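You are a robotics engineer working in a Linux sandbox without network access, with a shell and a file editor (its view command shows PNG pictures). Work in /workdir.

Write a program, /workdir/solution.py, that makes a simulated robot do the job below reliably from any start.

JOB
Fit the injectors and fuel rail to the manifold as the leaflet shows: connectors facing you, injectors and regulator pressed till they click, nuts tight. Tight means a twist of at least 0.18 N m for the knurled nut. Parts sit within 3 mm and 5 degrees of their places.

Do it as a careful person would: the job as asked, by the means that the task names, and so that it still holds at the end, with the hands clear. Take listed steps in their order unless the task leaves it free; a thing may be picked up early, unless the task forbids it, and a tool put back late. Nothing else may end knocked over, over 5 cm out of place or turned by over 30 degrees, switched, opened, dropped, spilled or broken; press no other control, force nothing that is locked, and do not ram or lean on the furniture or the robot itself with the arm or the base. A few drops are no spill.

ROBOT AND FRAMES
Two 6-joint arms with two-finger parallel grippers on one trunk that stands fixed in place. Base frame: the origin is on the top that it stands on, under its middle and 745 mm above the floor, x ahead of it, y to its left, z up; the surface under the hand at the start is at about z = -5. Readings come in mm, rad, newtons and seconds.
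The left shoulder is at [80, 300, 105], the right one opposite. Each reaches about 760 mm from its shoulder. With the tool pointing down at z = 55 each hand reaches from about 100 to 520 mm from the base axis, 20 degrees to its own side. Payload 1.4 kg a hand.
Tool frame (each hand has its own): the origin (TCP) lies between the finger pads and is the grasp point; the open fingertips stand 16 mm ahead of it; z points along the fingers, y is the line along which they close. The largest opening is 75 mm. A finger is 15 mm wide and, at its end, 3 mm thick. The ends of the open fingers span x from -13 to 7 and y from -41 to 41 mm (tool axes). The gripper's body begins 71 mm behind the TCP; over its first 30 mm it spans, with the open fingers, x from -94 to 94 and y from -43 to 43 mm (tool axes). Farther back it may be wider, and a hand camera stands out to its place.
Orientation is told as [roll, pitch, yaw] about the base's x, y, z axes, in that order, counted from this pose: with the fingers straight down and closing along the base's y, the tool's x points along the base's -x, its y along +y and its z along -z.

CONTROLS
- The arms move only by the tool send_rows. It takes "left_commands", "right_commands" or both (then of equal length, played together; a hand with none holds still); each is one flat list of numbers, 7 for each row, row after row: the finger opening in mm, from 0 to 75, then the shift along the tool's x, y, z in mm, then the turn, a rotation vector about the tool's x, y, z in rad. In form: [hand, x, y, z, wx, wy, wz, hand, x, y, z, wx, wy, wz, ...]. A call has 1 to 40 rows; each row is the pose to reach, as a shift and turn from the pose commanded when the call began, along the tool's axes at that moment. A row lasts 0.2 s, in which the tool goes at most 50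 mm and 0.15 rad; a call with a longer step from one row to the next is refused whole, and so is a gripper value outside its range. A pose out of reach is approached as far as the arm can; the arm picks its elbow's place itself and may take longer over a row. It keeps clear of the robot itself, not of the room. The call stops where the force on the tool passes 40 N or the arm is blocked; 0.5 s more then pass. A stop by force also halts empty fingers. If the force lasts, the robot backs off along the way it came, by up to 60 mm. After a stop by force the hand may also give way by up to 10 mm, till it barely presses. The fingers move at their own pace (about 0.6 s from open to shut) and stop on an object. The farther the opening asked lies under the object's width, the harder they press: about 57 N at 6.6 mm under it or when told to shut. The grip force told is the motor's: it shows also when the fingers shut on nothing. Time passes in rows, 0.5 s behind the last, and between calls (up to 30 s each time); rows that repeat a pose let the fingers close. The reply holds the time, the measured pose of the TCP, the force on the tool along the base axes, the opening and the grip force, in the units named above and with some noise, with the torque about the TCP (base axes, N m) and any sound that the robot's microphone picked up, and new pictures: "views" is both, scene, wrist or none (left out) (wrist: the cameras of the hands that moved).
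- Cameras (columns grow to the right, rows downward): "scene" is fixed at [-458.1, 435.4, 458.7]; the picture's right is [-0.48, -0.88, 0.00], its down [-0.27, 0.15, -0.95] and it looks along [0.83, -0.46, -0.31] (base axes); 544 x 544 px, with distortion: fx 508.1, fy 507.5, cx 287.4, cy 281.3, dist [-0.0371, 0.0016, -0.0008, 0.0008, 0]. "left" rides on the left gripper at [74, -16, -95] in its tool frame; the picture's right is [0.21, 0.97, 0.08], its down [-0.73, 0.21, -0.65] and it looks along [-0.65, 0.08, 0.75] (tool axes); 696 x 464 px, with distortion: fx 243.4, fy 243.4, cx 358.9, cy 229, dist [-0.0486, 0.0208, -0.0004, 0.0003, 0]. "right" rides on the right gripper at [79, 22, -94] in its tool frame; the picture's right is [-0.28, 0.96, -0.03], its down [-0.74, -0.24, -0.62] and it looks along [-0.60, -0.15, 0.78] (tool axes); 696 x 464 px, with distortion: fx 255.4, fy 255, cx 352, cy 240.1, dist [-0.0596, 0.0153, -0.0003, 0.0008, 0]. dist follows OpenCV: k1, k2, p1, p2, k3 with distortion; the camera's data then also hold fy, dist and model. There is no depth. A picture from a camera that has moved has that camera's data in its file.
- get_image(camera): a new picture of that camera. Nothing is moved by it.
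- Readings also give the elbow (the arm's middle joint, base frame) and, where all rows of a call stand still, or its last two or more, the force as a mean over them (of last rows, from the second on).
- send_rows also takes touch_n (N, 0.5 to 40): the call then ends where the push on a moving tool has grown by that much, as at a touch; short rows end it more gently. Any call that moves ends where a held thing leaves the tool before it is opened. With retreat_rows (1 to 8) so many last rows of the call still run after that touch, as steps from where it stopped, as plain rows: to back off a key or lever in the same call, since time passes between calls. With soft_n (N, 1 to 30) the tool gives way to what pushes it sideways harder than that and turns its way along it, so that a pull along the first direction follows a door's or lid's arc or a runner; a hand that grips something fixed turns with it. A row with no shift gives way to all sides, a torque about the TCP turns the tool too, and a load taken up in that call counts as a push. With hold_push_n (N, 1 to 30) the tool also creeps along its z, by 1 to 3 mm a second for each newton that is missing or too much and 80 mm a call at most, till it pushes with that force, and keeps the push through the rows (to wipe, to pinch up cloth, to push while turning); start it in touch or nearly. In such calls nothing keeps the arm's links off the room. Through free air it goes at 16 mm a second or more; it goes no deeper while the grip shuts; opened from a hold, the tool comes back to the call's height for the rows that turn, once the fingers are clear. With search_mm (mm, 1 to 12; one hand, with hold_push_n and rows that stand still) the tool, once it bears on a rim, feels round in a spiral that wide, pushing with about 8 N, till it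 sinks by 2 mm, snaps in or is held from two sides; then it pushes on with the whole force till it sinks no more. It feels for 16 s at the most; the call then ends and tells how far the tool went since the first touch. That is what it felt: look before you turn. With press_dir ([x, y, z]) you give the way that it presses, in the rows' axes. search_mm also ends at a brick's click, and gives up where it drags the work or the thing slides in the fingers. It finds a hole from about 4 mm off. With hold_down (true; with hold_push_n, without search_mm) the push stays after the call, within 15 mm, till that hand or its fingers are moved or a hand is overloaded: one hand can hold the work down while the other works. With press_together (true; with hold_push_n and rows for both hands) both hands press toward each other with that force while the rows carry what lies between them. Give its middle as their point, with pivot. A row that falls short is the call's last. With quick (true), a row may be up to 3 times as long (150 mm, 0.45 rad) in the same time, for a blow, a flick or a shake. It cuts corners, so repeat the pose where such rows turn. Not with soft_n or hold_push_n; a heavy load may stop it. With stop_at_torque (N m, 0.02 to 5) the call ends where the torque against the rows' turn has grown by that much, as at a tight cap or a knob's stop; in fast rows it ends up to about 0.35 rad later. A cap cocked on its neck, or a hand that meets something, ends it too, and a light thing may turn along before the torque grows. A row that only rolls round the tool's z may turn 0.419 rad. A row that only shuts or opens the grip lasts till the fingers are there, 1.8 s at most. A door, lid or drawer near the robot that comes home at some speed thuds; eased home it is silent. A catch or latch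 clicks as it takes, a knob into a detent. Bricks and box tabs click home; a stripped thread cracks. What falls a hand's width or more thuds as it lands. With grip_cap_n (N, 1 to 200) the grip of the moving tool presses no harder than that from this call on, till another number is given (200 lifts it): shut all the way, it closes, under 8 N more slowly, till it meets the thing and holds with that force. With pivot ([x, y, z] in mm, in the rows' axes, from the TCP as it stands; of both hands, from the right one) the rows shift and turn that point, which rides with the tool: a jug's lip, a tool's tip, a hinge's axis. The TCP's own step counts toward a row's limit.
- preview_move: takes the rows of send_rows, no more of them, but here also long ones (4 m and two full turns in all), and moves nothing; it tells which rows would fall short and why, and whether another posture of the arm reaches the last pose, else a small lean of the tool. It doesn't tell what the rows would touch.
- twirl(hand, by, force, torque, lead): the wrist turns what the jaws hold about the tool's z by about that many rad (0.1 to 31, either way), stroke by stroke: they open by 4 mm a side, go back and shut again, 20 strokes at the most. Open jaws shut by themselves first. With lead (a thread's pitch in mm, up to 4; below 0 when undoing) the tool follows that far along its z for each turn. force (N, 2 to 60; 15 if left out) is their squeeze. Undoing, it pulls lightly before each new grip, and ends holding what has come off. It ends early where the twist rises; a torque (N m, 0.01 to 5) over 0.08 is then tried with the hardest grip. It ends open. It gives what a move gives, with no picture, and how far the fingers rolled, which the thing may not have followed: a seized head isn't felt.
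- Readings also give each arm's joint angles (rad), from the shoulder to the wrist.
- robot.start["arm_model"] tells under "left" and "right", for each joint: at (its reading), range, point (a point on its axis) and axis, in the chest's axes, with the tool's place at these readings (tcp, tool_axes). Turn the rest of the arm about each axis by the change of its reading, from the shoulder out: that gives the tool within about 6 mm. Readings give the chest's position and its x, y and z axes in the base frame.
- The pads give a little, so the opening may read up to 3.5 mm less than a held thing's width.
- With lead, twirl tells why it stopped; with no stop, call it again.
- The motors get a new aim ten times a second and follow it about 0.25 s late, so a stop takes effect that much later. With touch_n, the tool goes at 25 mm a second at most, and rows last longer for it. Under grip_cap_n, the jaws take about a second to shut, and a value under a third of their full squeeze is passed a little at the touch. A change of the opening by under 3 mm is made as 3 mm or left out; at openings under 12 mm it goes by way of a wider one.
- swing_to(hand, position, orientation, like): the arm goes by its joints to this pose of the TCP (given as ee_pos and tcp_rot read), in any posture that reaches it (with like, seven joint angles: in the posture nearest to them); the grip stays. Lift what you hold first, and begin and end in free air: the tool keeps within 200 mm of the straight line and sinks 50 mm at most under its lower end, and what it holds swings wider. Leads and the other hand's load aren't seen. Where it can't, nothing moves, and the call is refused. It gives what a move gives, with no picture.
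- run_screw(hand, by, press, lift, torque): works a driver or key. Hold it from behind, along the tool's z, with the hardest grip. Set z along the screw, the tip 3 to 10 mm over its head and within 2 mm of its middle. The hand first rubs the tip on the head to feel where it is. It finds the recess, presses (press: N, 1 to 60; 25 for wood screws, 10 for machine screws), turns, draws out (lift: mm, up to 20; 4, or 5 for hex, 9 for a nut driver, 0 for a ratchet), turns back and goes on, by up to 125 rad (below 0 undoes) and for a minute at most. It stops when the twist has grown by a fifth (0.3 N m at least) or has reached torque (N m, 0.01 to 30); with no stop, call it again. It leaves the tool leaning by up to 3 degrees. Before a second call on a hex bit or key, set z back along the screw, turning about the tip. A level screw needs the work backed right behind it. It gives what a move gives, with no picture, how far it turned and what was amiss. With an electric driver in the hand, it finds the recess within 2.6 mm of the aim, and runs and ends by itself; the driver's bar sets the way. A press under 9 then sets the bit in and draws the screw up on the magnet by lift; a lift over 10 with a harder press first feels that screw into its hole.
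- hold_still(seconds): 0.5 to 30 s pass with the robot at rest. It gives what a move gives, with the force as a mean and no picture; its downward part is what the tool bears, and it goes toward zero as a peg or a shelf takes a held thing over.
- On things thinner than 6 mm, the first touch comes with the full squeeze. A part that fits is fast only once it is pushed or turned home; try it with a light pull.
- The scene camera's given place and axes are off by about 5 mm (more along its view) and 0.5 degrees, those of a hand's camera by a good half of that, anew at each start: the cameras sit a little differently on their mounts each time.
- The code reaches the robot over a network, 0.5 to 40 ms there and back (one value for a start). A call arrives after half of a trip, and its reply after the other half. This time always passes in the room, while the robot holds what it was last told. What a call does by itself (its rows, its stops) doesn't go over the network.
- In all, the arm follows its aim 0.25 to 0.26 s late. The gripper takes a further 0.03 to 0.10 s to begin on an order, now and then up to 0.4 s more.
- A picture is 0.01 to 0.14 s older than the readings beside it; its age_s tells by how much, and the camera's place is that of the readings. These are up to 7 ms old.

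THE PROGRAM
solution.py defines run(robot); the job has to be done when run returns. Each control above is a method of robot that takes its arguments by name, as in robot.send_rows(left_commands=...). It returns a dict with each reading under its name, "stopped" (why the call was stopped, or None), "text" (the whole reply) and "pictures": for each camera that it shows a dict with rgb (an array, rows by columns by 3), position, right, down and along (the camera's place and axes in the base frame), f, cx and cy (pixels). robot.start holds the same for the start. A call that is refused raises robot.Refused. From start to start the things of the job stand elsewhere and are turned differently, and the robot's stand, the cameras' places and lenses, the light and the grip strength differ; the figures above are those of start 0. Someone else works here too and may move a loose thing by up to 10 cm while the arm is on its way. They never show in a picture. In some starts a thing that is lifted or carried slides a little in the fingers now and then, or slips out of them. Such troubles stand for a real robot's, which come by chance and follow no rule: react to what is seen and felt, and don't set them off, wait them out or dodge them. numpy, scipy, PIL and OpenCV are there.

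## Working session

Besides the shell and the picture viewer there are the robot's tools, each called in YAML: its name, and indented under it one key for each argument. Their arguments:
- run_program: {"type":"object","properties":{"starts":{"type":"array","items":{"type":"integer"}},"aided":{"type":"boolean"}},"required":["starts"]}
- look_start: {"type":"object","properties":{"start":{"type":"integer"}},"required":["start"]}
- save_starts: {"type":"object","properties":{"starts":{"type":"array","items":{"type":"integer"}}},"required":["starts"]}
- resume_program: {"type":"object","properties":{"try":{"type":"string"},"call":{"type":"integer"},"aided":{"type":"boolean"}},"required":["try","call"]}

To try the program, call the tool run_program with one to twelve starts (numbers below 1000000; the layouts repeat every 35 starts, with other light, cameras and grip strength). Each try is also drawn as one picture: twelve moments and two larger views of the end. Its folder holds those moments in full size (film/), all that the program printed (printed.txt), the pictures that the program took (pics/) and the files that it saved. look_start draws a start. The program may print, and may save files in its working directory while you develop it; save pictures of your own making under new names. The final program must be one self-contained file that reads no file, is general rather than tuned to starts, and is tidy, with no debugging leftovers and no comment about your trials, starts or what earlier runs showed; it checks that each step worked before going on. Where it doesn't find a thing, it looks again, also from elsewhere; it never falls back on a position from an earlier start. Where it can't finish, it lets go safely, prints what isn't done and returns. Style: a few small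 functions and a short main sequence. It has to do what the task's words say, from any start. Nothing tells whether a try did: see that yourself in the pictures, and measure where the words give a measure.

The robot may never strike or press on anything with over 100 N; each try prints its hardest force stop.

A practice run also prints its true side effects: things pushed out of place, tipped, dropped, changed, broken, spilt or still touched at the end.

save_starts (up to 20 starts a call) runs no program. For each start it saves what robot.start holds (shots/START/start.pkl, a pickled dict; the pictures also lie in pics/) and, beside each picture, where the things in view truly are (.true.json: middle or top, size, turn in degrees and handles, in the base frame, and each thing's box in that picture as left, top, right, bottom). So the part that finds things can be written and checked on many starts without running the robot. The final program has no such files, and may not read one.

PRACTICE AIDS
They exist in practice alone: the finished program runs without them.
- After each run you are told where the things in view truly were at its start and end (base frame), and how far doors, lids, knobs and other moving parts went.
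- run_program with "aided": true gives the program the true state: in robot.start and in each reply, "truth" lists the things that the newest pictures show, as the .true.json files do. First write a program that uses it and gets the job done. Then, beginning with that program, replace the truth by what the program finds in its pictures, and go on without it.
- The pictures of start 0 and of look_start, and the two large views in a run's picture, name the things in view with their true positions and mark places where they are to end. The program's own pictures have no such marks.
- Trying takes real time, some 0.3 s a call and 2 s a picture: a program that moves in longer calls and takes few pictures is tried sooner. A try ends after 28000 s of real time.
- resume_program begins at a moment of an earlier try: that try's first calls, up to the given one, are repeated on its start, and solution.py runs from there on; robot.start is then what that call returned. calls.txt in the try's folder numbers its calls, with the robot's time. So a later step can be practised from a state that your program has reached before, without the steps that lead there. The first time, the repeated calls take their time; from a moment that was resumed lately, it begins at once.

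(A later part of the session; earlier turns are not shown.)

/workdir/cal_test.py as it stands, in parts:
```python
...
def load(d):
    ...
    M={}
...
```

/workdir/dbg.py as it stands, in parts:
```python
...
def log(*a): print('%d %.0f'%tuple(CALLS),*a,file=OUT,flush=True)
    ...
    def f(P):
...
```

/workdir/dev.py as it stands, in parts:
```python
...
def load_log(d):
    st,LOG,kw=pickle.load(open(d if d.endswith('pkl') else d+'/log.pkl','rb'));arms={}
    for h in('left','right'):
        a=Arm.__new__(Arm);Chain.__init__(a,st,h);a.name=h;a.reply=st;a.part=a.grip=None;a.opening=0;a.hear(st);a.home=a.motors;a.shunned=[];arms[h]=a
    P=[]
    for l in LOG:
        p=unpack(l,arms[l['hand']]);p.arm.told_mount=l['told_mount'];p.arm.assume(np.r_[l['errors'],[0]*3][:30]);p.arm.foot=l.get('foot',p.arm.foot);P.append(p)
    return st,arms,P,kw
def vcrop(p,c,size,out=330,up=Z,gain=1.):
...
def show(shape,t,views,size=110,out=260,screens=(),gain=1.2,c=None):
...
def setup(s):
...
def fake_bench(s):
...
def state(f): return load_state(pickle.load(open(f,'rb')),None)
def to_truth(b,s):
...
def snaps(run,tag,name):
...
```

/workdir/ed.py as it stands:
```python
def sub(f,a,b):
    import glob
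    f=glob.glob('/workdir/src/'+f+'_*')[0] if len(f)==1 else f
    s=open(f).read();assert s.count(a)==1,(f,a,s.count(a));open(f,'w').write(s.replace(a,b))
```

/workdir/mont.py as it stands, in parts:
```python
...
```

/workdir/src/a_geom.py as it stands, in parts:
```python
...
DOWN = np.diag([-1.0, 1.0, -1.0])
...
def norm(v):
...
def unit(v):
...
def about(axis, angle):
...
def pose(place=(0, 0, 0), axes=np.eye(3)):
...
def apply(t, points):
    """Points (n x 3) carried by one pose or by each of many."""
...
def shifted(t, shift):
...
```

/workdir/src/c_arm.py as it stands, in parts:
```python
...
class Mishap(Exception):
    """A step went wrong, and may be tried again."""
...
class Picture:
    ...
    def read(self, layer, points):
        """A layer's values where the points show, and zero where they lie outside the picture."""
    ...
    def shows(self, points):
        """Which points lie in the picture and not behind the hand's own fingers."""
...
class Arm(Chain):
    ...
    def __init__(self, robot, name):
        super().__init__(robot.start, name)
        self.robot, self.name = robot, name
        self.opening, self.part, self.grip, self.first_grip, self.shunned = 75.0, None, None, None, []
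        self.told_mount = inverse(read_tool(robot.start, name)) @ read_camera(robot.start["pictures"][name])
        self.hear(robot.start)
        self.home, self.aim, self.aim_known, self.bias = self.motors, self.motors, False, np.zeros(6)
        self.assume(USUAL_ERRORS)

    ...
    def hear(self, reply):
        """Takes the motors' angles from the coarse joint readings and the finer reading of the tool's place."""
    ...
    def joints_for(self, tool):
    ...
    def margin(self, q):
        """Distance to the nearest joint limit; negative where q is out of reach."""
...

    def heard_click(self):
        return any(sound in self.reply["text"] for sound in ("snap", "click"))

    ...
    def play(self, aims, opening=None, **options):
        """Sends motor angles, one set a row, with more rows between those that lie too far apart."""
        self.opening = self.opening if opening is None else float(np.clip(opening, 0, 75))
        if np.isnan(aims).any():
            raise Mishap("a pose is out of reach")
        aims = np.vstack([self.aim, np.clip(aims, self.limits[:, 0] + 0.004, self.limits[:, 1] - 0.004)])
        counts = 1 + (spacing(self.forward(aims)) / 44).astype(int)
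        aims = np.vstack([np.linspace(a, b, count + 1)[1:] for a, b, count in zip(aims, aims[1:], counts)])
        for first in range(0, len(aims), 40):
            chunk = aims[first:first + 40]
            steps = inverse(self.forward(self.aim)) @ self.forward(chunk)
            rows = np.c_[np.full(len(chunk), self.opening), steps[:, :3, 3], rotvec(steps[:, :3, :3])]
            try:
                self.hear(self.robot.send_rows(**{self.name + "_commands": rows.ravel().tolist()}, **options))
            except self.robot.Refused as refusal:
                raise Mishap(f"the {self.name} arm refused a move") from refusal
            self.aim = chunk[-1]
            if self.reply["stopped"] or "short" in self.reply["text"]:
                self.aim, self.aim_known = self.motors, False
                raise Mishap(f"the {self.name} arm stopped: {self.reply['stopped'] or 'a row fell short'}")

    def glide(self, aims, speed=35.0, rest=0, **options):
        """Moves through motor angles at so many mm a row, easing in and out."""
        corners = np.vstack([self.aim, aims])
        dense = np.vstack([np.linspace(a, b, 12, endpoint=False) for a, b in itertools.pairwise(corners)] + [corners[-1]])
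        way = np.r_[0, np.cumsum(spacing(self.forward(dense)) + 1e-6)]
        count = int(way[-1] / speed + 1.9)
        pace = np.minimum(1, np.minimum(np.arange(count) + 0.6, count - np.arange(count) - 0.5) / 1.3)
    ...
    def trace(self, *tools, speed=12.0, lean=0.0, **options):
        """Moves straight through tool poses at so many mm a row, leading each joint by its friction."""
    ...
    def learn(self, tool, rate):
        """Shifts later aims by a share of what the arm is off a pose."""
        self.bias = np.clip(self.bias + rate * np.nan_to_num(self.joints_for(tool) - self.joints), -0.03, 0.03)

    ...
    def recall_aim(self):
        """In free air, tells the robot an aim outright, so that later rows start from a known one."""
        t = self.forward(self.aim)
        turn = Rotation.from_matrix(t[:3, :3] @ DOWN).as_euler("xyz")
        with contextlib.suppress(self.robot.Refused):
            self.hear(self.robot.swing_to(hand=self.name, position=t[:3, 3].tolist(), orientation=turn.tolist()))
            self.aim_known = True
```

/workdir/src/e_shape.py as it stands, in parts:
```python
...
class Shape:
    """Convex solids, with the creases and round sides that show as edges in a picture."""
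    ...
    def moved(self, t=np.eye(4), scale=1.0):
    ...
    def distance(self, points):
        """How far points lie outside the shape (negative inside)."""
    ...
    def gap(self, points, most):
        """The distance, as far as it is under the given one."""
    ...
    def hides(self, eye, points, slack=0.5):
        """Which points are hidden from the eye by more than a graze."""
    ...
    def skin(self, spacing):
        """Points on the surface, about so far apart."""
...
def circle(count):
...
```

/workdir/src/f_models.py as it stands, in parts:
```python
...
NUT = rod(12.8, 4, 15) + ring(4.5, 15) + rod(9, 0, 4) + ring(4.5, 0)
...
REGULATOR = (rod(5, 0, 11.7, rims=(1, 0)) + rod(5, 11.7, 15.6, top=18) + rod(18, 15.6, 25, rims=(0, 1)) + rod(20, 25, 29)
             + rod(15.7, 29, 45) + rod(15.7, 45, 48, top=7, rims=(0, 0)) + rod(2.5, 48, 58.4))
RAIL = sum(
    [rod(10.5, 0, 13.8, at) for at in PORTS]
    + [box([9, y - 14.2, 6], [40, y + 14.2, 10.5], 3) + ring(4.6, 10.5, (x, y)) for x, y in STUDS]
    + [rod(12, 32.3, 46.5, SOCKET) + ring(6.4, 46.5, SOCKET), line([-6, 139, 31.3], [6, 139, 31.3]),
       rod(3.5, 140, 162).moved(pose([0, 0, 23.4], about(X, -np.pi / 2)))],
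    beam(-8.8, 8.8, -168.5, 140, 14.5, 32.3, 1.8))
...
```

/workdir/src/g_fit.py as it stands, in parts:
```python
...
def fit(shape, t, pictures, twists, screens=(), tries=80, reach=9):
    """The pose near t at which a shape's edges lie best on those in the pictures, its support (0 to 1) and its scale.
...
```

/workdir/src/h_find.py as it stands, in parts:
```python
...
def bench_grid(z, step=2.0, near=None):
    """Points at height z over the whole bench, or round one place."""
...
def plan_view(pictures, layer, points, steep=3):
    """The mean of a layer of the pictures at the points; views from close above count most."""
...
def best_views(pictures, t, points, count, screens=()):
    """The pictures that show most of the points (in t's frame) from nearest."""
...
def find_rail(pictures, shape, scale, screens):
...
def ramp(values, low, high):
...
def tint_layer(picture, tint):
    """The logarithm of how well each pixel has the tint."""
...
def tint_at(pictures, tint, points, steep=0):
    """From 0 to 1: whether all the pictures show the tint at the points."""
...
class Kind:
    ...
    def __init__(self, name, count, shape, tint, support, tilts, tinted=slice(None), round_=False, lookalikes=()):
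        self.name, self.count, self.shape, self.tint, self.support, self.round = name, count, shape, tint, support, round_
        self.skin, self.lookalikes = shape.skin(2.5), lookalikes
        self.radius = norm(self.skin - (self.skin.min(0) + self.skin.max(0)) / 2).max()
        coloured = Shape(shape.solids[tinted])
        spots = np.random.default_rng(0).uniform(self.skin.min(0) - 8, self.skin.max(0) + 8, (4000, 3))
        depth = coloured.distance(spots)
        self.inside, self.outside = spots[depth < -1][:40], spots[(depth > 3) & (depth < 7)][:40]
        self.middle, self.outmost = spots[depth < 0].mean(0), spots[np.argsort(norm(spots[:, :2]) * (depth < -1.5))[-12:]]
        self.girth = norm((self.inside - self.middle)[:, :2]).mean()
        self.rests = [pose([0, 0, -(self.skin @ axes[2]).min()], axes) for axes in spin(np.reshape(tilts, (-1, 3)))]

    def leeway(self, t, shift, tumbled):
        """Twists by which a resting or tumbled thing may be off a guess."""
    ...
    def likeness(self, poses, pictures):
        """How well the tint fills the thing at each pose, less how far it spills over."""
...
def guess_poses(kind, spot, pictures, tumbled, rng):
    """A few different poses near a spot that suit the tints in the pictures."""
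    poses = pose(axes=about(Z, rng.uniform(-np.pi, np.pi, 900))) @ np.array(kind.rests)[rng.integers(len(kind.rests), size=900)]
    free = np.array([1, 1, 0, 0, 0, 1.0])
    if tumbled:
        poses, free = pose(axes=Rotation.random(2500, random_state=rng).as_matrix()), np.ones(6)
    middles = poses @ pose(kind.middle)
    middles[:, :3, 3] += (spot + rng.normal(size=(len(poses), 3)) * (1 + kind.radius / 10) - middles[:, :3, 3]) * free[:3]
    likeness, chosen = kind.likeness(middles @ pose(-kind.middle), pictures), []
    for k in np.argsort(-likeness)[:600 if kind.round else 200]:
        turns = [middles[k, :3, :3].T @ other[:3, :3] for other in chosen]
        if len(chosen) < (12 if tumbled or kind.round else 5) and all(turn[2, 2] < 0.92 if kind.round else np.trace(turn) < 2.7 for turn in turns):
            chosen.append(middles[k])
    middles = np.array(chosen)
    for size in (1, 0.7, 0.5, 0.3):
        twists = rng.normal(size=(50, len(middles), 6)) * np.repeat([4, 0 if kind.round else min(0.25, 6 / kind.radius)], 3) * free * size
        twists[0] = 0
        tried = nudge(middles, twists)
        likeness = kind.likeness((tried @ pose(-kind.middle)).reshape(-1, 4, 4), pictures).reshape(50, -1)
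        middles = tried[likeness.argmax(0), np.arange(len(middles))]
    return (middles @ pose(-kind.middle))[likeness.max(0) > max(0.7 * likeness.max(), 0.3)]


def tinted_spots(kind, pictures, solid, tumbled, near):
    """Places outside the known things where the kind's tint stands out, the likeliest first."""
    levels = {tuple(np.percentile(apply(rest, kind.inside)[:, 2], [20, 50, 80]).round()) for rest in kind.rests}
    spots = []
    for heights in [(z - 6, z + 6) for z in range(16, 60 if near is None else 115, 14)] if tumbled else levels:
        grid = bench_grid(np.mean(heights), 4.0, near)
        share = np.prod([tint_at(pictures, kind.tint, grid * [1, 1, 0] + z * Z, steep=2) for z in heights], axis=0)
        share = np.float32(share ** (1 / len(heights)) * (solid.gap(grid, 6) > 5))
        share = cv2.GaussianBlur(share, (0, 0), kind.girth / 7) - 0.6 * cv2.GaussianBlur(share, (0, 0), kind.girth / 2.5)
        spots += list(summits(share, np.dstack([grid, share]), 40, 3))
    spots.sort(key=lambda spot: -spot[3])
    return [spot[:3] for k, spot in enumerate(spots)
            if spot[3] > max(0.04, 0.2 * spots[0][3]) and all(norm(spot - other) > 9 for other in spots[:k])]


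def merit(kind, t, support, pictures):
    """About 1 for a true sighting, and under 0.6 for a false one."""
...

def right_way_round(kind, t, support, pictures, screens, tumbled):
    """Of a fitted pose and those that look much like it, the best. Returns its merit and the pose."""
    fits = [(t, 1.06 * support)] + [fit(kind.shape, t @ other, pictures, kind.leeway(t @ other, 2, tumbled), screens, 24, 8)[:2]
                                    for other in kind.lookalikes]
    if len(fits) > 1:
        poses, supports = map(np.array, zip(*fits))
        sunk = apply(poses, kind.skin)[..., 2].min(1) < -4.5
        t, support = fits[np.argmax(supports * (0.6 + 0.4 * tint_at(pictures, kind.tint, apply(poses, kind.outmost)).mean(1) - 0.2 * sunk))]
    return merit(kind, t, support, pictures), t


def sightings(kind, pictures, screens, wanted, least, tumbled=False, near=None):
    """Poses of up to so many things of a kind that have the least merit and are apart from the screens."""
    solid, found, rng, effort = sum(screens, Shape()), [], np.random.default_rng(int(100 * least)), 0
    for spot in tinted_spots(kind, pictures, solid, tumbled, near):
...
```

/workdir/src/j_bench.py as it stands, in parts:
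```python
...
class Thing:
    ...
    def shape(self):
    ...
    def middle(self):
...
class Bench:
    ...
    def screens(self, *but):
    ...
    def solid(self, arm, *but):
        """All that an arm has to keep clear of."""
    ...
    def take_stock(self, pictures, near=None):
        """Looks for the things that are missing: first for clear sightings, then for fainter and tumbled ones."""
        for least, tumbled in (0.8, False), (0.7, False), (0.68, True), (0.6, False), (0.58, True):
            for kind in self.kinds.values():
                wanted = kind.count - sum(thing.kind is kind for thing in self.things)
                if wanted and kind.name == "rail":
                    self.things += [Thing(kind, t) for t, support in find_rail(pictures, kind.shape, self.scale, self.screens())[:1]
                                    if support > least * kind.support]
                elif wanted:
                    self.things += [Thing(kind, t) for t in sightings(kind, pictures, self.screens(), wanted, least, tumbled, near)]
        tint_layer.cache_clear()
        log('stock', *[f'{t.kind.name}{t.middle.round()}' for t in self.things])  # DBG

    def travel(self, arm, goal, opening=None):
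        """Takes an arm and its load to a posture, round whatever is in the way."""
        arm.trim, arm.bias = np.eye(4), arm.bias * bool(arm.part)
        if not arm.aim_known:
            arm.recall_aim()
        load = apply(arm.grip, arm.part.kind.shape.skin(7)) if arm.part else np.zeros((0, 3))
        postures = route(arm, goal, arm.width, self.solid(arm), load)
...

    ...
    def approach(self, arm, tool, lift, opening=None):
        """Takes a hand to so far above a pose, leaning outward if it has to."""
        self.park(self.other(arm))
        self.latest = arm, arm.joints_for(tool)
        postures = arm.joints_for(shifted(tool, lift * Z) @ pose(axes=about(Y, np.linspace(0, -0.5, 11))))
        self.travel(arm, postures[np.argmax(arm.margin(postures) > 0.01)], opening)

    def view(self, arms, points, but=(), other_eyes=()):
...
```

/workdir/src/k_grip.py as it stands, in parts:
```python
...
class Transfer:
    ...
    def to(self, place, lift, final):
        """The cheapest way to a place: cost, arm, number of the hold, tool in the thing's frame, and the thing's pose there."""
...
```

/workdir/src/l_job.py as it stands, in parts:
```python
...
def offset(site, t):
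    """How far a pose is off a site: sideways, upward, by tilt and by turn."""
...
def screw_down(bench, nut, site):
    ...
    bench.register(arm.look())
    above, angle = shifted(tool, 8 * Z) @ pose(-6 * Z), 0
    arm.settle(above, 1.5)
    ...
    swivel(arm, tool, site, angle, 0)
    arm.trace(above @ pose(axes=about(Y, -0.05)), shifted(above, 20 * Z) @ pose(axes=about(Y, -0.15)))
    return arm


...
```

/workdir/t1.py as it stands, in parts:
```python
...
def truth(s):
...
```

```bash
cd /workdir && cat > e.py <<'E'
from ed import sub
# arm
sub('c','''        self.home, self.aim, self.aim_known, self.bias = self.motors, self.motors, False, np.zeros(6)''','''        self.home, self.aim, self.bias = self.motors, self.motors, np.zeros(6)''')
sub('c','''    def heard_click(self):''','''    def within_reach(self, tool):
        """A tool pose, leant outward as far as the wrist needs it."""
        tools = tool @ pose(axes=about(Y, np.linspace(0, -0.5, 26)))
        return tools[np.argmax(self.margin(self.joints_for(tools)) > 0.02)]

    def heard_click(self):''')
sub('c','''            try:
                self.hear(self.robot.send_rows(**{self.name + "_commands": rows.ravel().tolist()}, **options))
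            except self.robot.Refused as refusal:
                raise Mishap(f"the {self.name} arm refused a move") from refusal
            self.aim = chunk[-1]
            if self.reply["stopped"] or "short" in self.reply["text"]:
                self.aim, self.aim_known = self.motors, False
                raise Mishap(f"the {self.name} arm stopped: {self.reply['stopped'] or 'a row fell short'}")
''','''            try:
                self.hear(self.robot.send_rows(**{self.name + "_commands": rows.ravel().tolist()}, **options))
            except self.robot.Refused as refusal:
                raise Mishap(f"the {self.name} arm refused a move") from refusal
            self.aim = chunk[-1]
            self.check()

    def check(self):
        if self.reply["stopped"] or "short" in self.reply["text"]:
            self.aim = self.motors
            raise Mishap(f"the {self.name} arm stopped: {self.reply['stopped'] or 'a row fell short'}")
        if self.part and self.width < 1.5:
            raise Mishap(f"the {self.name} hand has lost its part")
''')
sub('c','''        """In free air, tells the robot an aim outright, so that later rows start from a known one."""''','''        """In free air, tells the robot the aim outright, as rows only tell changes and their errors add up."""''')
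sub('c','''            self.hear(self.robot.swing_to(hand=self.name, position=t[:3, 3].tolist(), orientation=turn.tolist()))
            self.aim_known = True
''','''            self.hear(self.robot.swing_to(hand=self.name, position=t[:3, 3].tolist(), orientation=turn.tolist(),
                                          like=self.reply[self.name + "_joint angles"]))
            self.check()
''')
sub('c','-0.03, 0.03)','-0.04, 0.04)')
sub('j','''        if not arm.aim_known:
            arm.recall_aim()
''','''        arm.recall_aim()
''')
sub('j','''        postures = arm.joints_for(shifted(tool, lift * Z) @ pose(axes=about(Y, np.linspace(0, -0.5, 11))))
        self.travel(arm, postures[np.argmax(arm.margin(postures) > 0.01)], opening)
''','''        self.travel(arm, arm.joints_for(arm.within_reach(shifted(tool, lift * Z))), opening)
''')
sub('j','''        """Takes a hand to so far above a pose, leaning outward if it has to."""''','''        """Takes a hand to so far above a pose."""''')
sub('l','''    above, angle = shifted(tool, 8 * Z) @ pose(-6 * Z), 0''','''    above, angle = arm.within_reach(shifted(tool, 8 * Z) @ pose(-6 * Z)), 0''')
sub('l','''    arm.trace(above @ pose(axes=about(Y, -0.05)), shifted(above, 20 * Z) @ pose(axes=about(Y, -0.15)))''','''    arm.trace(above, arm.within_reach(shifted(above, 20 * Z)))''')
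# finding
sub('h','''        coloured = Shape(shape.solids[tinted])
''','''        self.coloured = Shape(shape.solids[tinted])
''')
sub('h','depth = coloured.distance(spots)','depth = self.coloured.distance(spots)')
sub('h','''        poses, supports = map(np.array, zip(*fits))
        sunk = apply(poses, kind.skin)[..., 2].min(1) < -4.5
        t, support = fits[np.argmax(supports * (0.6 + 0.4 * tint_at(pictures, kind.tint, apply(poses, kind.outmost)).mean(1) - 0.2 * sunk))]
''','''        spots, solid, errors = apply(t @ kind.lookalikes, kind.outmost).reshape(-1, 3), sum(screens, Shape()), []
        for picture in pictures:
            shown = picture.shows(spots) & ~solid.hides(picture.eye, spots)
            covered = [kind.coloured.moved(t).hides(picture.eye, 2 * spots - picture.eye) for t, _ in fits]
            errors.append((abs(tint_at([picture], kind.tint, spots[None]) - covered) * shown).mean(1))
        marks = [support - 0.1 * (room_under(kind, t, solid) < -4.5) for t, support in fits]
        t, support = fits[np.argmax(marks - 0.7 * np.mean(errors, axis=0))]
''')
sub('h','''def right_way_round(''','''def room_under(kind, t, solid):
    """How far a thing at a pose is from touching the bench or the solid; negative where it lies in them."""
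    points = apply(t, kind.skin)
    return min(points[:, 2].min(), solid.gap(points, 10).min())


def right_way_round(''')
E
PYTHONPATH=. python3 e.py; cat > a7.py <<'E'
from dev import *
for run in sys.argv[1:]:
  n=0
  for c,b,kind,t,P in snaps(run,'refit','injector'):
    if len(P)>1 and n%3: n+=1;continue
    n+=len(P)>1
    th=min((x for x in b.things if x.kind is kind),key=lambda x:norm(x.middle-apply(t,[kind.middle])[0]));scr=b.screens(th);R=[]
    for a in (0,1.5,3.14):
        g=t@pose(axes=about(Z,a));u,s,_=fit(kind.shape,g,P,kind.leeway(g,2,len(P)>1),scr,24,8)
        w,u=right_way_round(kind,u,s,P,scr,len(P)>1);R+=[w,np.degrees(offset(t,u)[3])]
    print(run[4:],c,len(P),np.round(R,1),'*'*bool(abs(np.array(R[1::2])).max()>8))
E
(python3 a7.py 033_start2 033_start0 > v/o1.txt &  python3 a7.py 033_start6 033_start5 > v/o2.txt; wait); cat v/o1.txt v/o2.txt | wc -l;  cat v/o1.txt v/o2.txt | grep '\*'; N=4 W=170 A=549 ./lg 033_start0 'refit|plan'
```

```text
38
start2 348 1 [   1.   166.6    1.1  172.8    1.1 -172.5] *
start0 342 1 [  1.2 -10.7   1.1   2.    1.1   2.5] *
start6 355 1 [  1.1   1.    1.1 -12.9   1.1 -12.9] *
start5 383 1 [ 1.1 -6.2  1.1  0.6  1.  -9.9] *
549 929 refit injector 0.50 1.26 [-0.15 0.33 0.43 0.11 -0.4 0.33]
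549 929 plan injector [451.31 173.84 10.59] direct 4.36 right hold 0 pitch 53 [430.1 -180.67 35.27]
552 946 refit injector 0.42 1.07 [-4.91 2.98 -0.66 0.1 0.15 -0.52]
552 946 plan injector [446.29 177.33 10.06] relay 1.38 left hold 0 pitch 82 [202.57 20.49 10.35]
```

```bash
cd /workdir && cat > e.py <<'E'
from ed import sub
import re
s=open('src/h_find.py').read()
s=s[:s.index('def sightings(')]+'''def sighting(kind, spot, pictures, screens, tumbled, rng):
    """The merit and the pose of the best fit near a spot that neither floats nor lies inside something else."""
    solid, fits = sum(screens, Shape()), [(0, None, 0)]
    for _ in range(3):
        for t in guess_poses(kind, spot, pictures, tumbled, rng):
            t, support, _ = fit(kind.shape, t, pictures, kind.leeway(t, 2.5, tumbled), screens, 24, 6)
            if -5 < room_under(kind, t, solid) < 5 and solid.gap(apply(t, [kind.middle]), 3)[0] > 2:
                fits.append((merit(kind, t, support, pictures), t, support))
        worth, t, support = max(fits, key=lambda one: one[0])
        if not 0.45 < worth < 0.9:
            break
        spot = apply(t, [kind.middle])[0]
    return right_way_round(kind, t, support, pictures, screens, tumbled) if worth > 0.5 else (worth, t)


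def sightings(kind, pictures, screens, known, least, tumbled, near):
    """Poses of the things of a kind, beyond the known ones, that have the least merit."""
    found, rng, tried = [], np.random.default_rng(int(100 * least)), 0
    for spot in tinted_spots(kind, pictures, sum(screens, Shape()), tumbled, near):
        twins = sum((kind.shape.moved(t) for t in known + found), Shape())
        if len(known + found) == kind.count or tried == 10:
            break
        views = [p for p in pictures if not (tumbled and twins.hides(p.eye, 3 * spot[None] - 2 * p.eye)[0])]
        views = best_views(views, pose(spot), 12 * circle(4), 7, screens)
        if twins.gap(spot, 6) > 5 and len(views) > tumbled:
            worth, t = sighting(kind, spot, views, screens + [twins], tumbled, rng)
            if worth > .45: log('  ', kind.name, spot, '%.2f' % worth)  # DBG
            found, tried = found + [t] * int(worth > least), tried + 1
    return found
'''
open('src/h_find.py','w').write(s)
sub('h','range(16, 60 if near is None else 115, 14)','range(16, 115, 14)')
sub('h','''        poses, free = pose(axes=Rotation.random(2500, random_state=rng).as_matrix()), np.ones(6)
''','''        standing = about(Z, rng.uniform(-np.pi, np.pi, 150))
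        poses, free = pose(axes=np.vstack([Rotation.random(2500, random_state=rng).as_matrix(), standing, DOWN @ standing])), np.ones(6)
''')
sub('j','''        for least, tumbled in (0.8, False), (0.7, False), (0.68, True), (0.6, False), (0.58, True):
            for kind in self.kinds.values():
                wanted = kind.count - sum(thing.kind is kind for thing in self.things)
                if wanted and kind.name == "rail":
                    self.things += [Thing(kind, t) for t, support in find_rail(pictures, kind.shape, self.scale, self.screens())[:1]
                                    if support > least * kind.support]
                elif wanted:
                    self.things += [Thing(kind, t) for t in sightings(kind, pictures, self.screens(), wanted, least, tumbled, near)]
''','''        for least, tumbled in [(0.8, False), (0.8, True), (0.68, False), (0.68, True)] + [(0.6, False), (0.6, True)] * (near is None):
            for kind in self.kinds.values():
                known = [thing.pose for thing in self.things if thing.kind is kind]
                if not known and kind.name == "rail":
                    self.things += [Thing(kind, t) for t, support in find_rail(pictures, kind.shape, self.scale, self.screens())[:1]
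                                    if support > least * kind.support]
                elif len(known) < kind.count:
                    self.things += [Thing(kind, t) for t in sightings(kind, pictures, self.screens(), known, least, tumbled, near)]
''')
E
PYTHONPATH=. python3 e.py; ls sv shots; cat t1.py | head -12; cat > d4.py <<'E'
from dev import *
from t1 import truth
import dev
def bench_from(src):
    if src.startswith('sv'):
        s=int(src[2:]);arms,P,M,sc,kw=setup(s);b=fake_bench(s)
    else:
        s=int(src.split('start')[1]);st,arms,P,kw=load_log('runs/'+src);b=state(sorted(glob.glob(f'runs/{src}/s/*_state.pkl'))[0])
    b.things=[];return s,b,P
if __name__=='__main__':
  for src in sys.argv[1:]:
    s,b,P=bench_from(src);L=[];dev.log=lambda *a:L.append(a);t0=time.time();b.take_stock(P);dt=time.time()-t0
    W,_=to_truth(b,s%35);T=truth(s%35);out=[]
    for th in b.things:
        c=apply(W@th.pose,[(th.kind.skin.min(0)+th.kind.skin.max(0))/2])[0];n=dict(injector='orange',rail='fuel',regulator='pressure').get(th.kind.name,th.kind.name)
        d=min([norm(t['centre']-c) for t in T if n in t['name']],default=999)
        if d>7: out.append(f'{th.kind.name}{c.round()} off {d:.0f}')
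    miss=[k.name for k in b.kinds.values() if sum(t.kind is k for t in b.things)<k.count]
    print(src,'%.0fs'%dt,'missing',miss,out,'low',[(a[1],a[2].tolist(),a[3]) for a in L if a[0]!='stock' and float(a[3])<.85],flush=True)
E
(python3 d4.py 033_start{7,0,1,2,5,6,8} > v/o1.txt 2>&1 &  python3 d4.py sv{7,3,4,9,10,11,12} > v/o2.txt 2>&1; wait); cat v/o1.txt v/o2.txt | cut -c1-400
```

```text
shots:
0
1
10
11
12
13
14
15
16
17
18
19
2
20
21
22
23
24
3
35
36
37
38
4
5
6
7
70
71
8
9

sv:
0.pkl
10.pkl
11.pkl
12.pkl
2.pkl
3.pkl
4.pkl
5.pkl
6.pkl
7.pkl
8.pkl
9.pkl
f0.pkl
f1.pkl
f10.pkl
f11.pkl
f12.pkl
f2.pkl
f3.pkl
f4.pkl
f5.pkl
f6.pkl
f7.pkl
f8.pkl
f9.pkl
m0.pkl
m1.pkl
m10.pkl
m11.pkl
m12.pkl
m2.pkl
m3.pkl
m4.pkl
m5.pkl
m6.pkl
m7.pkl
m8.pkl
m9.pkl
import json,glob,numpy as np
def truth(s):
    out=[]
    for f in sorted(glob.glob(f'/workdir/shots/{s}/pics/*.true.json')):
        for t in json.load(open(f))['things']:
            if not any(u['name']==t['name'] and u['centre']==t['centre'] for u in out): out.append(t)
    return out
if __name__=='__main__':
  for s in range(25):
    T=truth(s);g=lambda n:[t for t in T if t['name']==n]
    f=lambda n:'x'.join('%d'%v for v in g(n)[0]['size']) if g(n) else '-'
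    print(s,f('fuel rail'),f('orange injector'),f('rail spacer'),f('knurled nut'),f('injector seal'),f('pressure regulator'),f('injector stand'),f('regulator stand'),'tilts nut',[t['tilt'] for t in g('knurled nut')],'seal',set(t['tilt'] for t in g('injector seal')),'sp',set(t['tilt'] for t in g('rail spacer')),'reg',[t['tilt'] for t in g('pressure regulator')],'rail',[t['tilt'] for t in g('fuel rail')],'inj',[t['tilt'] for t in g('orange injector')])
Traceback (most recent call last):
  File "/workdir/d4.py", line 12, in <module>
    s,b,P=bench_from(src);L=[];dev.log=lambda *a:L.append(a);t0=time.time();b.take_stock(P);dt=time.time()-t0
                                                                            ~~~~~~~~~~~~^^^
  File "/workdir/src/j_bench.py", line 58, in take_stock
    self.things += [Thing(kind, t) for t in sightings(kind, pictures, self.screens(), known, least, tumbled, near)]
                                            ~~~~~~~~~^^^^^^^^^^^^^^^^^^^^^^^^^^^^^^^^^^^^^^^^^^^^^^^^^^^^^^^^^^^^^
  File "/workdir/src/h_find.py", line 282, in sightings
    for spot in tinted_spots(kind, pictures, sum(screens, Shape()), tumbled, near):
                ~~~~~~~~~~~~^^^^^^^^^^^^^^^^^^^^^^^^^^^^^^^^^^^^^^^^^^^^^^^^^^^^^^
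  File "/workdir/src/h_find.py", line 229, in tinted_spots
    share = np.prod([tint_at(pictures, kind.tint, grid * [1, 1, 0] + z * Z, steep=2) for z in heights], axis=0)
                     ~~~~~~~^^^^^^^^^^^^^^^^^^^^^^^^^^^^^^^^^^^^^^^^^^^^^^^^^^^^^^^^
  File "/workdir/src/h_find.py", line 153, in tint_at
    return np.maximum(np.exp(plan_view(pictures, lambda picture: tint_layer(picture, tint), points, steep)) - 1, 0) * 0.08 / 0.92
                             ~~~~~~~~~^^^^^^^^^^^^^^^^^^^^^^^^^^^^^^^^^^^^^^^^^^^^^^^^^^^^^^^^^^^^^^^^^^^^
  File "/workdir/src/h_find.py", line 17, in plan_view
    total, weights = total + weight * picture.read(layer(picture), points), weights + weight
                                                   ~~~~~^^^^^^^^^
  File "/workdir/src/h_find.py", line 153, in <lambda>
    return np.maximum(np.exp(plan_view(pictures, lambda picture: tint_layer(picture, tint), points, steep)) - 1, 0) * 0.08 / 0.92
                                                                 ~~~~~~~~~~^^^^^^^^^^^^^^^
  File "/workdir/src/h_find.py", line 139, in tint_layer
    rgb = cv2.GaussianBlur(picture.rgb * picture.arm.gains / 255, (0, 0), 0.8)
                                         ^^^^^^^^^^^^^^^^^
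AttributeError: 'Arm' object has no attribute 'gains'
sv7 55s missing [] [] low []
sv3 38s missing [] ['regulator stand[ 258. -217.    4.] off 999', 'regulator[171. -42.  14.] off 999'] low [('spacer', [176.0, -240.0, 33.333333333333336], '0.83')]
sv4 39s missing [] ['seal[202. 238.  -4.] off 207', 'nut[300. 122.  -2.] off 604'] low []
sv9 37s missing [] ['nut[220. 100.   4.] off 581'] low []
sv10 56s missing [] [] low []
sv11 38s missing [] [] low [('regulator stand', [364.0, -272.0, 12.0], '0.81')]
sv12 55s missing [] ['nut[130. -58.  -1.] off 499'] low []
```

```bash
cd /workdir && sed -i "s/p.arm.foot=l.get('foot',p.arm.foot);P.append(p)/p.arm.foot=l.get('foot',p.arm.foot);p.arm.gains=l.get('gains');P.append(p)/" dev.py; (python3 d4.py 033_start{7,0,1,2} > v/o1.txt 2>&1 &  python3 d4.py 033_start{5,6,8} > v/o2.txt 2>&1; wait); cat v/o1.txt v/o2.txt | cut -c1-400
```

```text
033_start7 58s missing [] [] low []
033_start0 52s missing [] [] low []
033_start1 110s missing ['spacer'] ['nut[ 180. -106.    4.] off 307'] low []
033_start2 92s missing [] ['regulator stand[ 338. -491.    8.] off 999'] low []
033_start5 42s missing [] ['injector[213. 253.   2.] off 140'] low []
033_start6 60s missing [] [] low [('seal', [568.0, 112.0, 5.333333333333333], '0.66'), ('seal', [556.0, 120.0, 16.0], '0.82')]
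033_start8 124s missing [] ['injector[198. 188.  10.] off 203', 'injector[202. 341.  10.] off 285'] low [('regulator', [596.0, -356.0, 20.333333333333332], '0.77'), ('regulator', [592.0, -352.0, 30.0], '0.77'), ('regulator', [600.0, -356.0, 16.0], '0.77'), ('regulator', [580.0, -352.0, 44.0], '0.76'), ('regulator', [596.0, -356.0, 20.333333333333332], '0.77')]
```

```bash
cd /workdir && N=1 W=900 ./lg 033_start1 stock | grep -o 'spacer[^]]*]'; cat > a15.py <<'E'
from d4 import *
s,b,P=bench_from(sys.argv[1]);b=state(sorted(glob.glob(f'runs/{sys.argv[1]}/s/*_state.pkl'))[0]);k=b.kinds[sys.argv[2]];c=np.array(eval(sys.argv[3]),float)
b.things=[t for t in b.things if norm(t.middle-c)>25 or t.kind is not k]
scr=b.screens();sol=sum(scr,Shape())
S=tinted_spots(k,P,sol,False,None);d=norm(np.array(S)-c);print(len(S),d.argmin(),d.min(),[f.gap(c,99) for f in b.fixed])
V=best_views(P,pose(c),12*circle(4),7,scr)
w,t=sighting(k,c,V,scr,False,np.random.default_rng(0));print(w,None if t is None else t[:3,3])
t=pose(c*[1,1,0]) if t is None else t
print(k.likeness(t[None],V),fit(k.shape,t,V,k.leeway(t,2.5,False),scr,24,6)[1])
top=show(k.shape,t,V[:6],130,220,scr);bot=[]
for p in V[:6]:
    l=tint_layer(p,k.tint);p.rgb=np.uint8(np.dstack([l]*3)*100);bot.append(vcrop(p,apply(t,[np.vstack(k.shape.solids).mean(0)])[0],130,220,up=Z+.01*X)[0])
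cv2.imwrite('v/a.png',np.vstack([np.hstack(top),np.hstack(bot)]))
E
python3 a15.py 033_start1 spacer 517,-23,34
```

```text
spacer[495. -430. 33.]
spacer[516. -23. 32.]
40 13 7.731609003162135 [array(27.33), array(35.58), array(99.), array(99.)]
0.8489476224104071 [516.1  -22.85  -0.23]
[0.46] 0.45959493266387597
```

View /workdir/v/a.png

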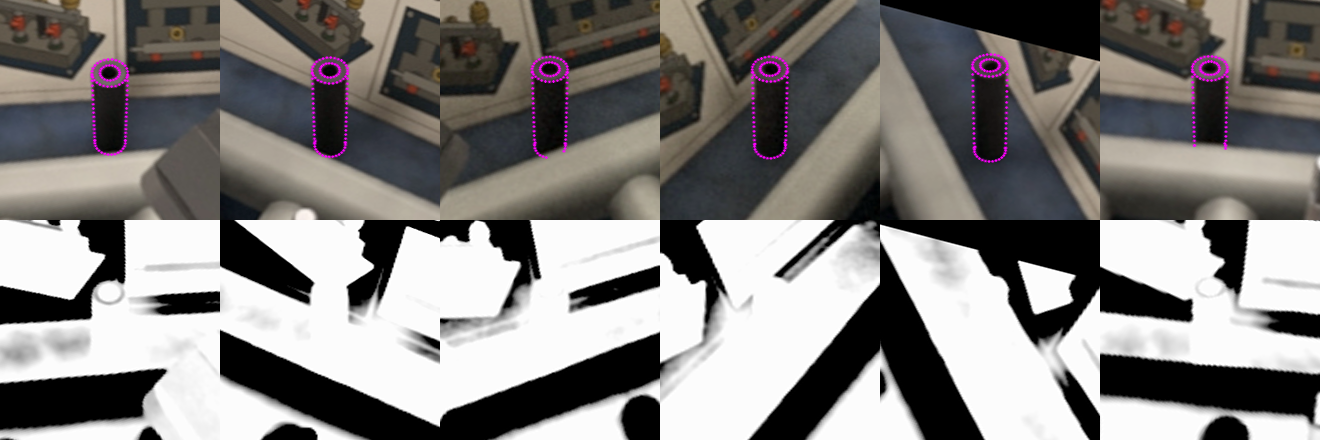

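```bash
cd /workdir && cat > a16.py <<'E'
from dev import *
for run in ['033_start%d'%s for s in (0,1,2,5,6,7,8)]:
    st,arms,P,kw=load_log('runs/'+run);S=pickle.load(open(f'runs/{run}/s/0072_state.pkl','rb'));A=[];B=[]
    for n,d in S['things']:
        if n!='spacer': continue
        t=d['pose'];ins=apply(t,np.outer(np.linspace(10,45,8),Z));out=apply(t,circle(16)*40)
        for p in best_views(P,t,12*circle(4),7):
            rgb=cv2.GaussianBlur(p.rgb*p.arm.gains/255,(0,0),.8);bl=(rgb[...,2]-rgb[...,0])/(rgb[...,2]+rgb[...,0]+.04)
            for L,q in((A,ins),(B,out)):
                q=q[p.shows(q)]
                if len(q): L+=list(p.read(np.float32(bl),q[None])[0])
    print(run,np.percentile(A,[5,50,95]),np.percentile(B,[25,50,75]))
E
python3 a16.py
```

```text
033_start0 [0.02 0.07 0.12] [0.15 0.17 0.2 ]
033_start1 [-0.04  0.02  0.09] [0.01 0.17 0.2 ]
033_start2 [-0.01  0.05  0.08] [0.21 0.23 0.25]
033_start5 [0.05 0.09 0.1 ] [0.16 0.18 0.22]
033_start6 [0.01 0.05 0.1 ] [0.15 0.17 0.18]
033_start7 [0.03 0.09 0.14] [0.18 0.21 0.25]
033_start8 [0.02 0.08 0.11] [0.16 0.18 0.19]
```

```bash
cd /workdir && cat > e.py <<'E'
from ed import sub
sub('h','''0.9, 0.6)
''','''0.9, 0.6)
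        share *= 0.4 + 0.6 * ramp((rgb[..., 2] - rgb[..., 0]) / (rgb[..., 2] + rgb[..., 0] + 0.04), 0.2, 0.12)
''')
sub('h','tried == 10:','tried == (8 if tumbled else 20):')
E
PYTHONPATH=. python3 e.py; python3 a15.py 033_start1 spacer 517,-23,34; python3 a15.py 033_start8 regulator 598,-354,20
```

```text
40 2 4.447221354708779 [array(27.33), array(35.58), array(99.), array(99.)]
1.0081472609406275 [516.11 -22.87  -0.19]
[0.54] 0.46056187988437397
6 0 2.848001248439177 [array(99.), array(99.), array(99.), array(99.)]
0.777930815863494 [ 603.4  -325.15   29.53]
[0.74] 0.2568621581636372
```

View /workdir/v/a.png

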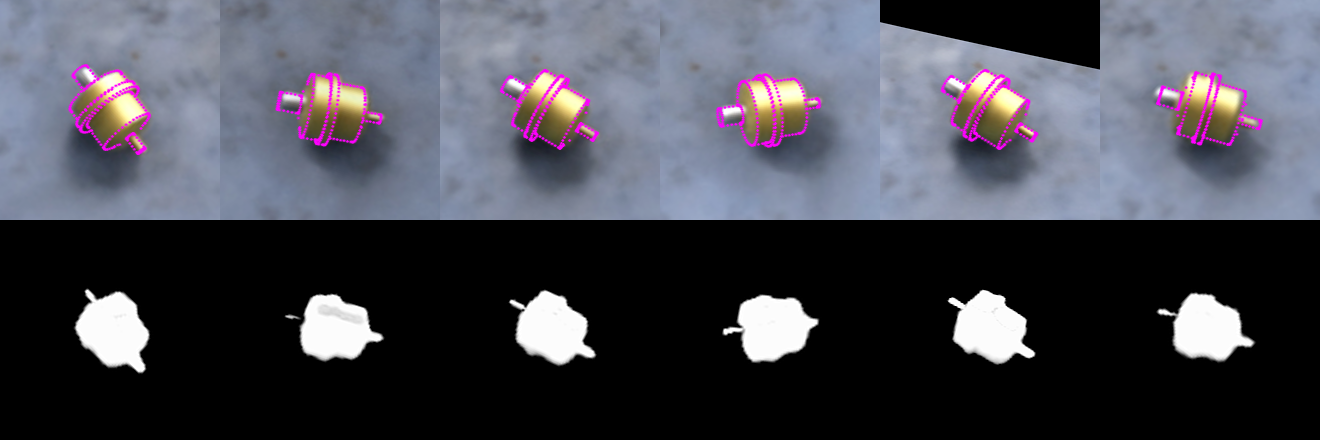

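```bash
cd /workdir && cat > a17.py <<'E'
from dev import *
import re
for f in sorted(glob.glob('runs/0[2-9]*/out.txt')):
    T=open(f).read()
    for m in re.finditer(r'^(\d+) (\d+) MISHAP.*(left the tool|lost its part)',T,re.M):
        g=f[:-7]+'s/%04d_state.pkl'%int(m[1])
        if not os.path.exists(g): continue
        b=state(g)
        for a in b.arms:
            if a.part:
                last=re.findall(r'^(\d+) (\d+)   grip.*',T[:m.start()],re.M)[-1]
                print(f[5:-8],m[1],a.part.kind.name,'at',apply(a.held,[a.part.kind.middle])[0].round(),'from',a.part.middle.round(),'after',int(m[2])-int(last[1]),'s')
E
python3 a17.py; grep -c ' grip ' runs/03[23]*/out.txt | tr '\n' ' '; grep -h -B1 -A3 'left the tool' runs/033_start8/out.txt | cut -c1-400 | head
```

```text
032_start1 368 injector at [235. 158.  50.] from [233. 158.  12.] after 1 s
032_start4 17 seal at [437. 122.  49.] from [440. 121.   4.] after 2 s
032_start4 506 injector at [167.  37.  53.] from [165.  39.  12.] after 2 s
033_start0 367 injector at [184. -50.  50.] from [182. -50.  11.] after 2 s
033_start0 1288 nut at [173.  -2.  20.] from [511. 336.   9.] after 10 s
033_start5 82 seal at [421. 268.  94.] from [419. 437.   5.] after 4 s
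033_start5 450 injector at [210. 274.  54.] from [203. 259.  10.] after 8 s
033_start8 1440 regulator at [ 580. -312.  131.] from [ 597. -353.   21.] after 3 s
runs/032_start0/out.txt:9 runs/032_start1/out.txt:11 runs/032_start13/out.txt:4 runs/032_start2/out.txt:11 runs/032_start4/out.txt:24 runs/032_start5/out.txt:6 runs/033_start0/out.txt:23 runs/033_start1/out.txt:5 runs/033_start13/out.txt:0 runs/033_start2/out.txt:10 runs/033_start5/out.txt:19 runs/033_start6/out.txt:17 runs/033_start7/out.txt:14 runs/033_start8/out.txt:18 1439 2070   travel right 2 [ 0.2  -0.36  2.16  0.19  1.35 -0.09]
1440 2072 !! send_rows stopped in row 7 (right hand): the held thing left the tool; the commanded pose is now the measured one stopped in row 7 (right hand): the held thing left the tool; the commanded pose is now the measured one
1440 2072 MISHAP the right arm stopped: stopped in row 7 (right hand): the held thing left the tool; the commanded pose is now the measured one ['set_in', 'bring', 'approach', 'travel', 'glide', 'play'] [([636.0, -375.0, 20.0], 'tilt', 103, 'yaw', -2.0, [-15.0, 55.0])]
1440 2072 == state mishap cpu 302 real 2258
1445 2077   travel right 1 [-0.32 -0.57  1.89  1.32  1.52 -0.01]
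1446 2081   travel right 1 [-0.02  0.71  1.1   1.19  1.28 -1.63]
```

```bash
cd /workdir && cat > a18.py <<'E'
from dev import *
ims=[]
for run in ['033_start%d'%s for s in (0,2,5,7)]:
    st,arms,P,kw=load_log('runs/'+run)
    def bl(p):
        rgb=cv2.GaussianBlur(p.rgb*p.arm.gains/255,(0,0),.8);return np.float32(np.log(.08+.92*ramp((rgb[...,2]-rgb[...,0])/(rgb[...,2]+rgb[...,0]+.04),.15,.08))-np.log(.08))
    g=bench_grid(20)[:,60:-60];v=np.maximum(np.exp(plan_view(P,bl,g,2))-1,0)*.08/.92;ims.append(np.uint8(255*v.clip(0,1))[::-1,::-1])
cv2.imwrite('v/a.png',np.vstack([np.hstack(ims[:2]),np.hstack(ims[2:])]))
E
python3 a18.py
```

```text
(no output)
```

View /workdir/v/a.png

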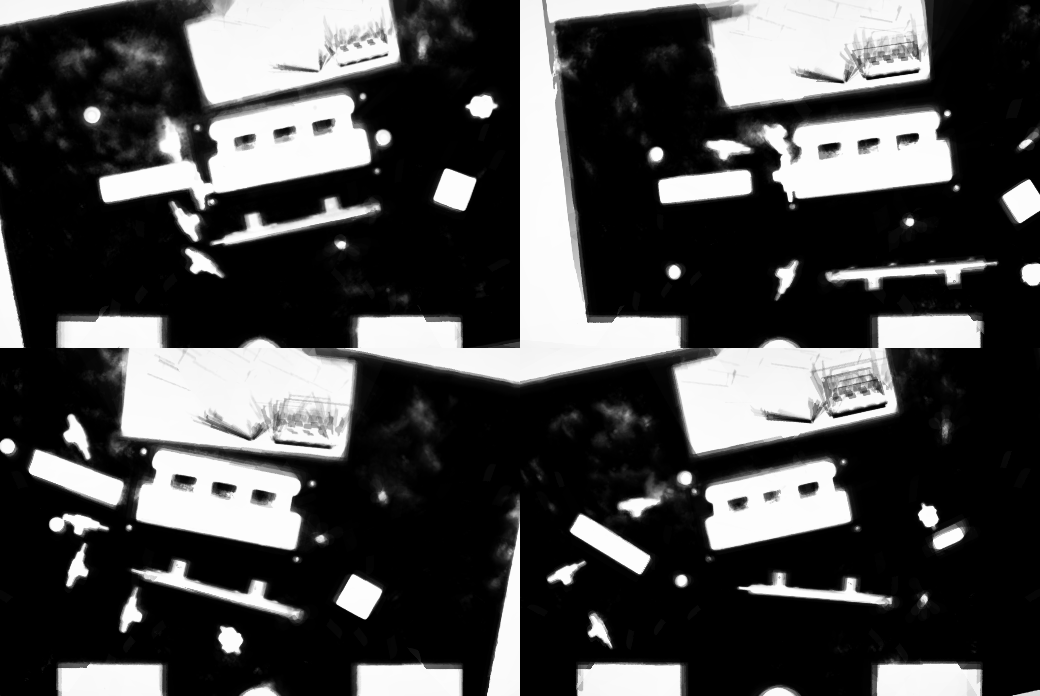

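```bash
cd /workdir && cat > a19.py <<'E'
from dev import *
for name,sh in(('rail',RAIL),('nut',NUT),('reg',REGULATOR)):
    V=np.vstack(sh.solids);S=np.random.uniform(V.min(0),V.max(0),(100000,3));c=S[sh.distance(S)<0].mean(0);print(name,c)
    D=unit(np.random.normal(size=(400,3))*([1,.15,1] if name=='rail' else 1));h=lambda D:((V-c)@D.reshape(-1,3).T).max(0).reshape(D.shape[:-1])
    for it in range(900):
        E=unit(D[:,None]+np.random.normal(size=(len(D),12,3))*.01*(1 if it<700 else .1)*([1,.2,1] if name=='rail' else 1));E[:,0]=D;D=E[np.arange(len(D)),h(E).argmin(1)]
    if name!='rail': D=np.c_[norm(D[:,:2]),0*D[:,0],D[:,2]]
    u,i,n=np.unique((D*8).round(),axis=0,return_counts=True,return_index=True)
    for k in np.argsort(-n)[:7]: d=D[i[k]];print('  down',d,n[k],'h %.1f'%h(d[None])[0],Rotation.align_vectors([-Z],[d])[0].as_rotvec())
E
python3 a19.py
```

```text
rail [  1.45 -17.85  20.9 ]
  down [-1.    0.01  0.  ] 126 h 12.6 [-0.01 -1.57  0.  ]
  down [0.61 0.05 0.79] 111 h 20.3 [-0.2   2.48  0.  ]
  down [ 0.  0. -1.] 97 h 20.9 [-0.  0.  0.]
  down [0.   0.05 1.  ] 66 h 19.4 [-3.09  0.    0.  ]
nut [-0.01 -0.03  8.34]
  down [ 1.  0. -0.] 165 h 12.6 [0.   1.57 0.  ]
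  down [ 0.  0. -1.] 127 h 8.3 [0. 0. 0.]
  down [0. 0. 1.] 108 h 6.7 [0.   3.14 0.  ]
reg [ 0.04 -0.03 28.51]
  down [ 0.97 -0.    0.26] 208 h 19.2 [0.   1.83 0.  ]
  down [ 0.77 -0.   -0.64] 87 h 21.9 [0.   0.88 0.  ]
  down [ 0.98 -0.   -0.21] 64 h 20.0 [0.   1.36 0.  ]
  down [ 1. -0.  0.] 37 h 19.7 [0.   1.57 0.  ]
  down [ 0.  0. -1.] 4 h 28.5 [0. 0. 0.]
```

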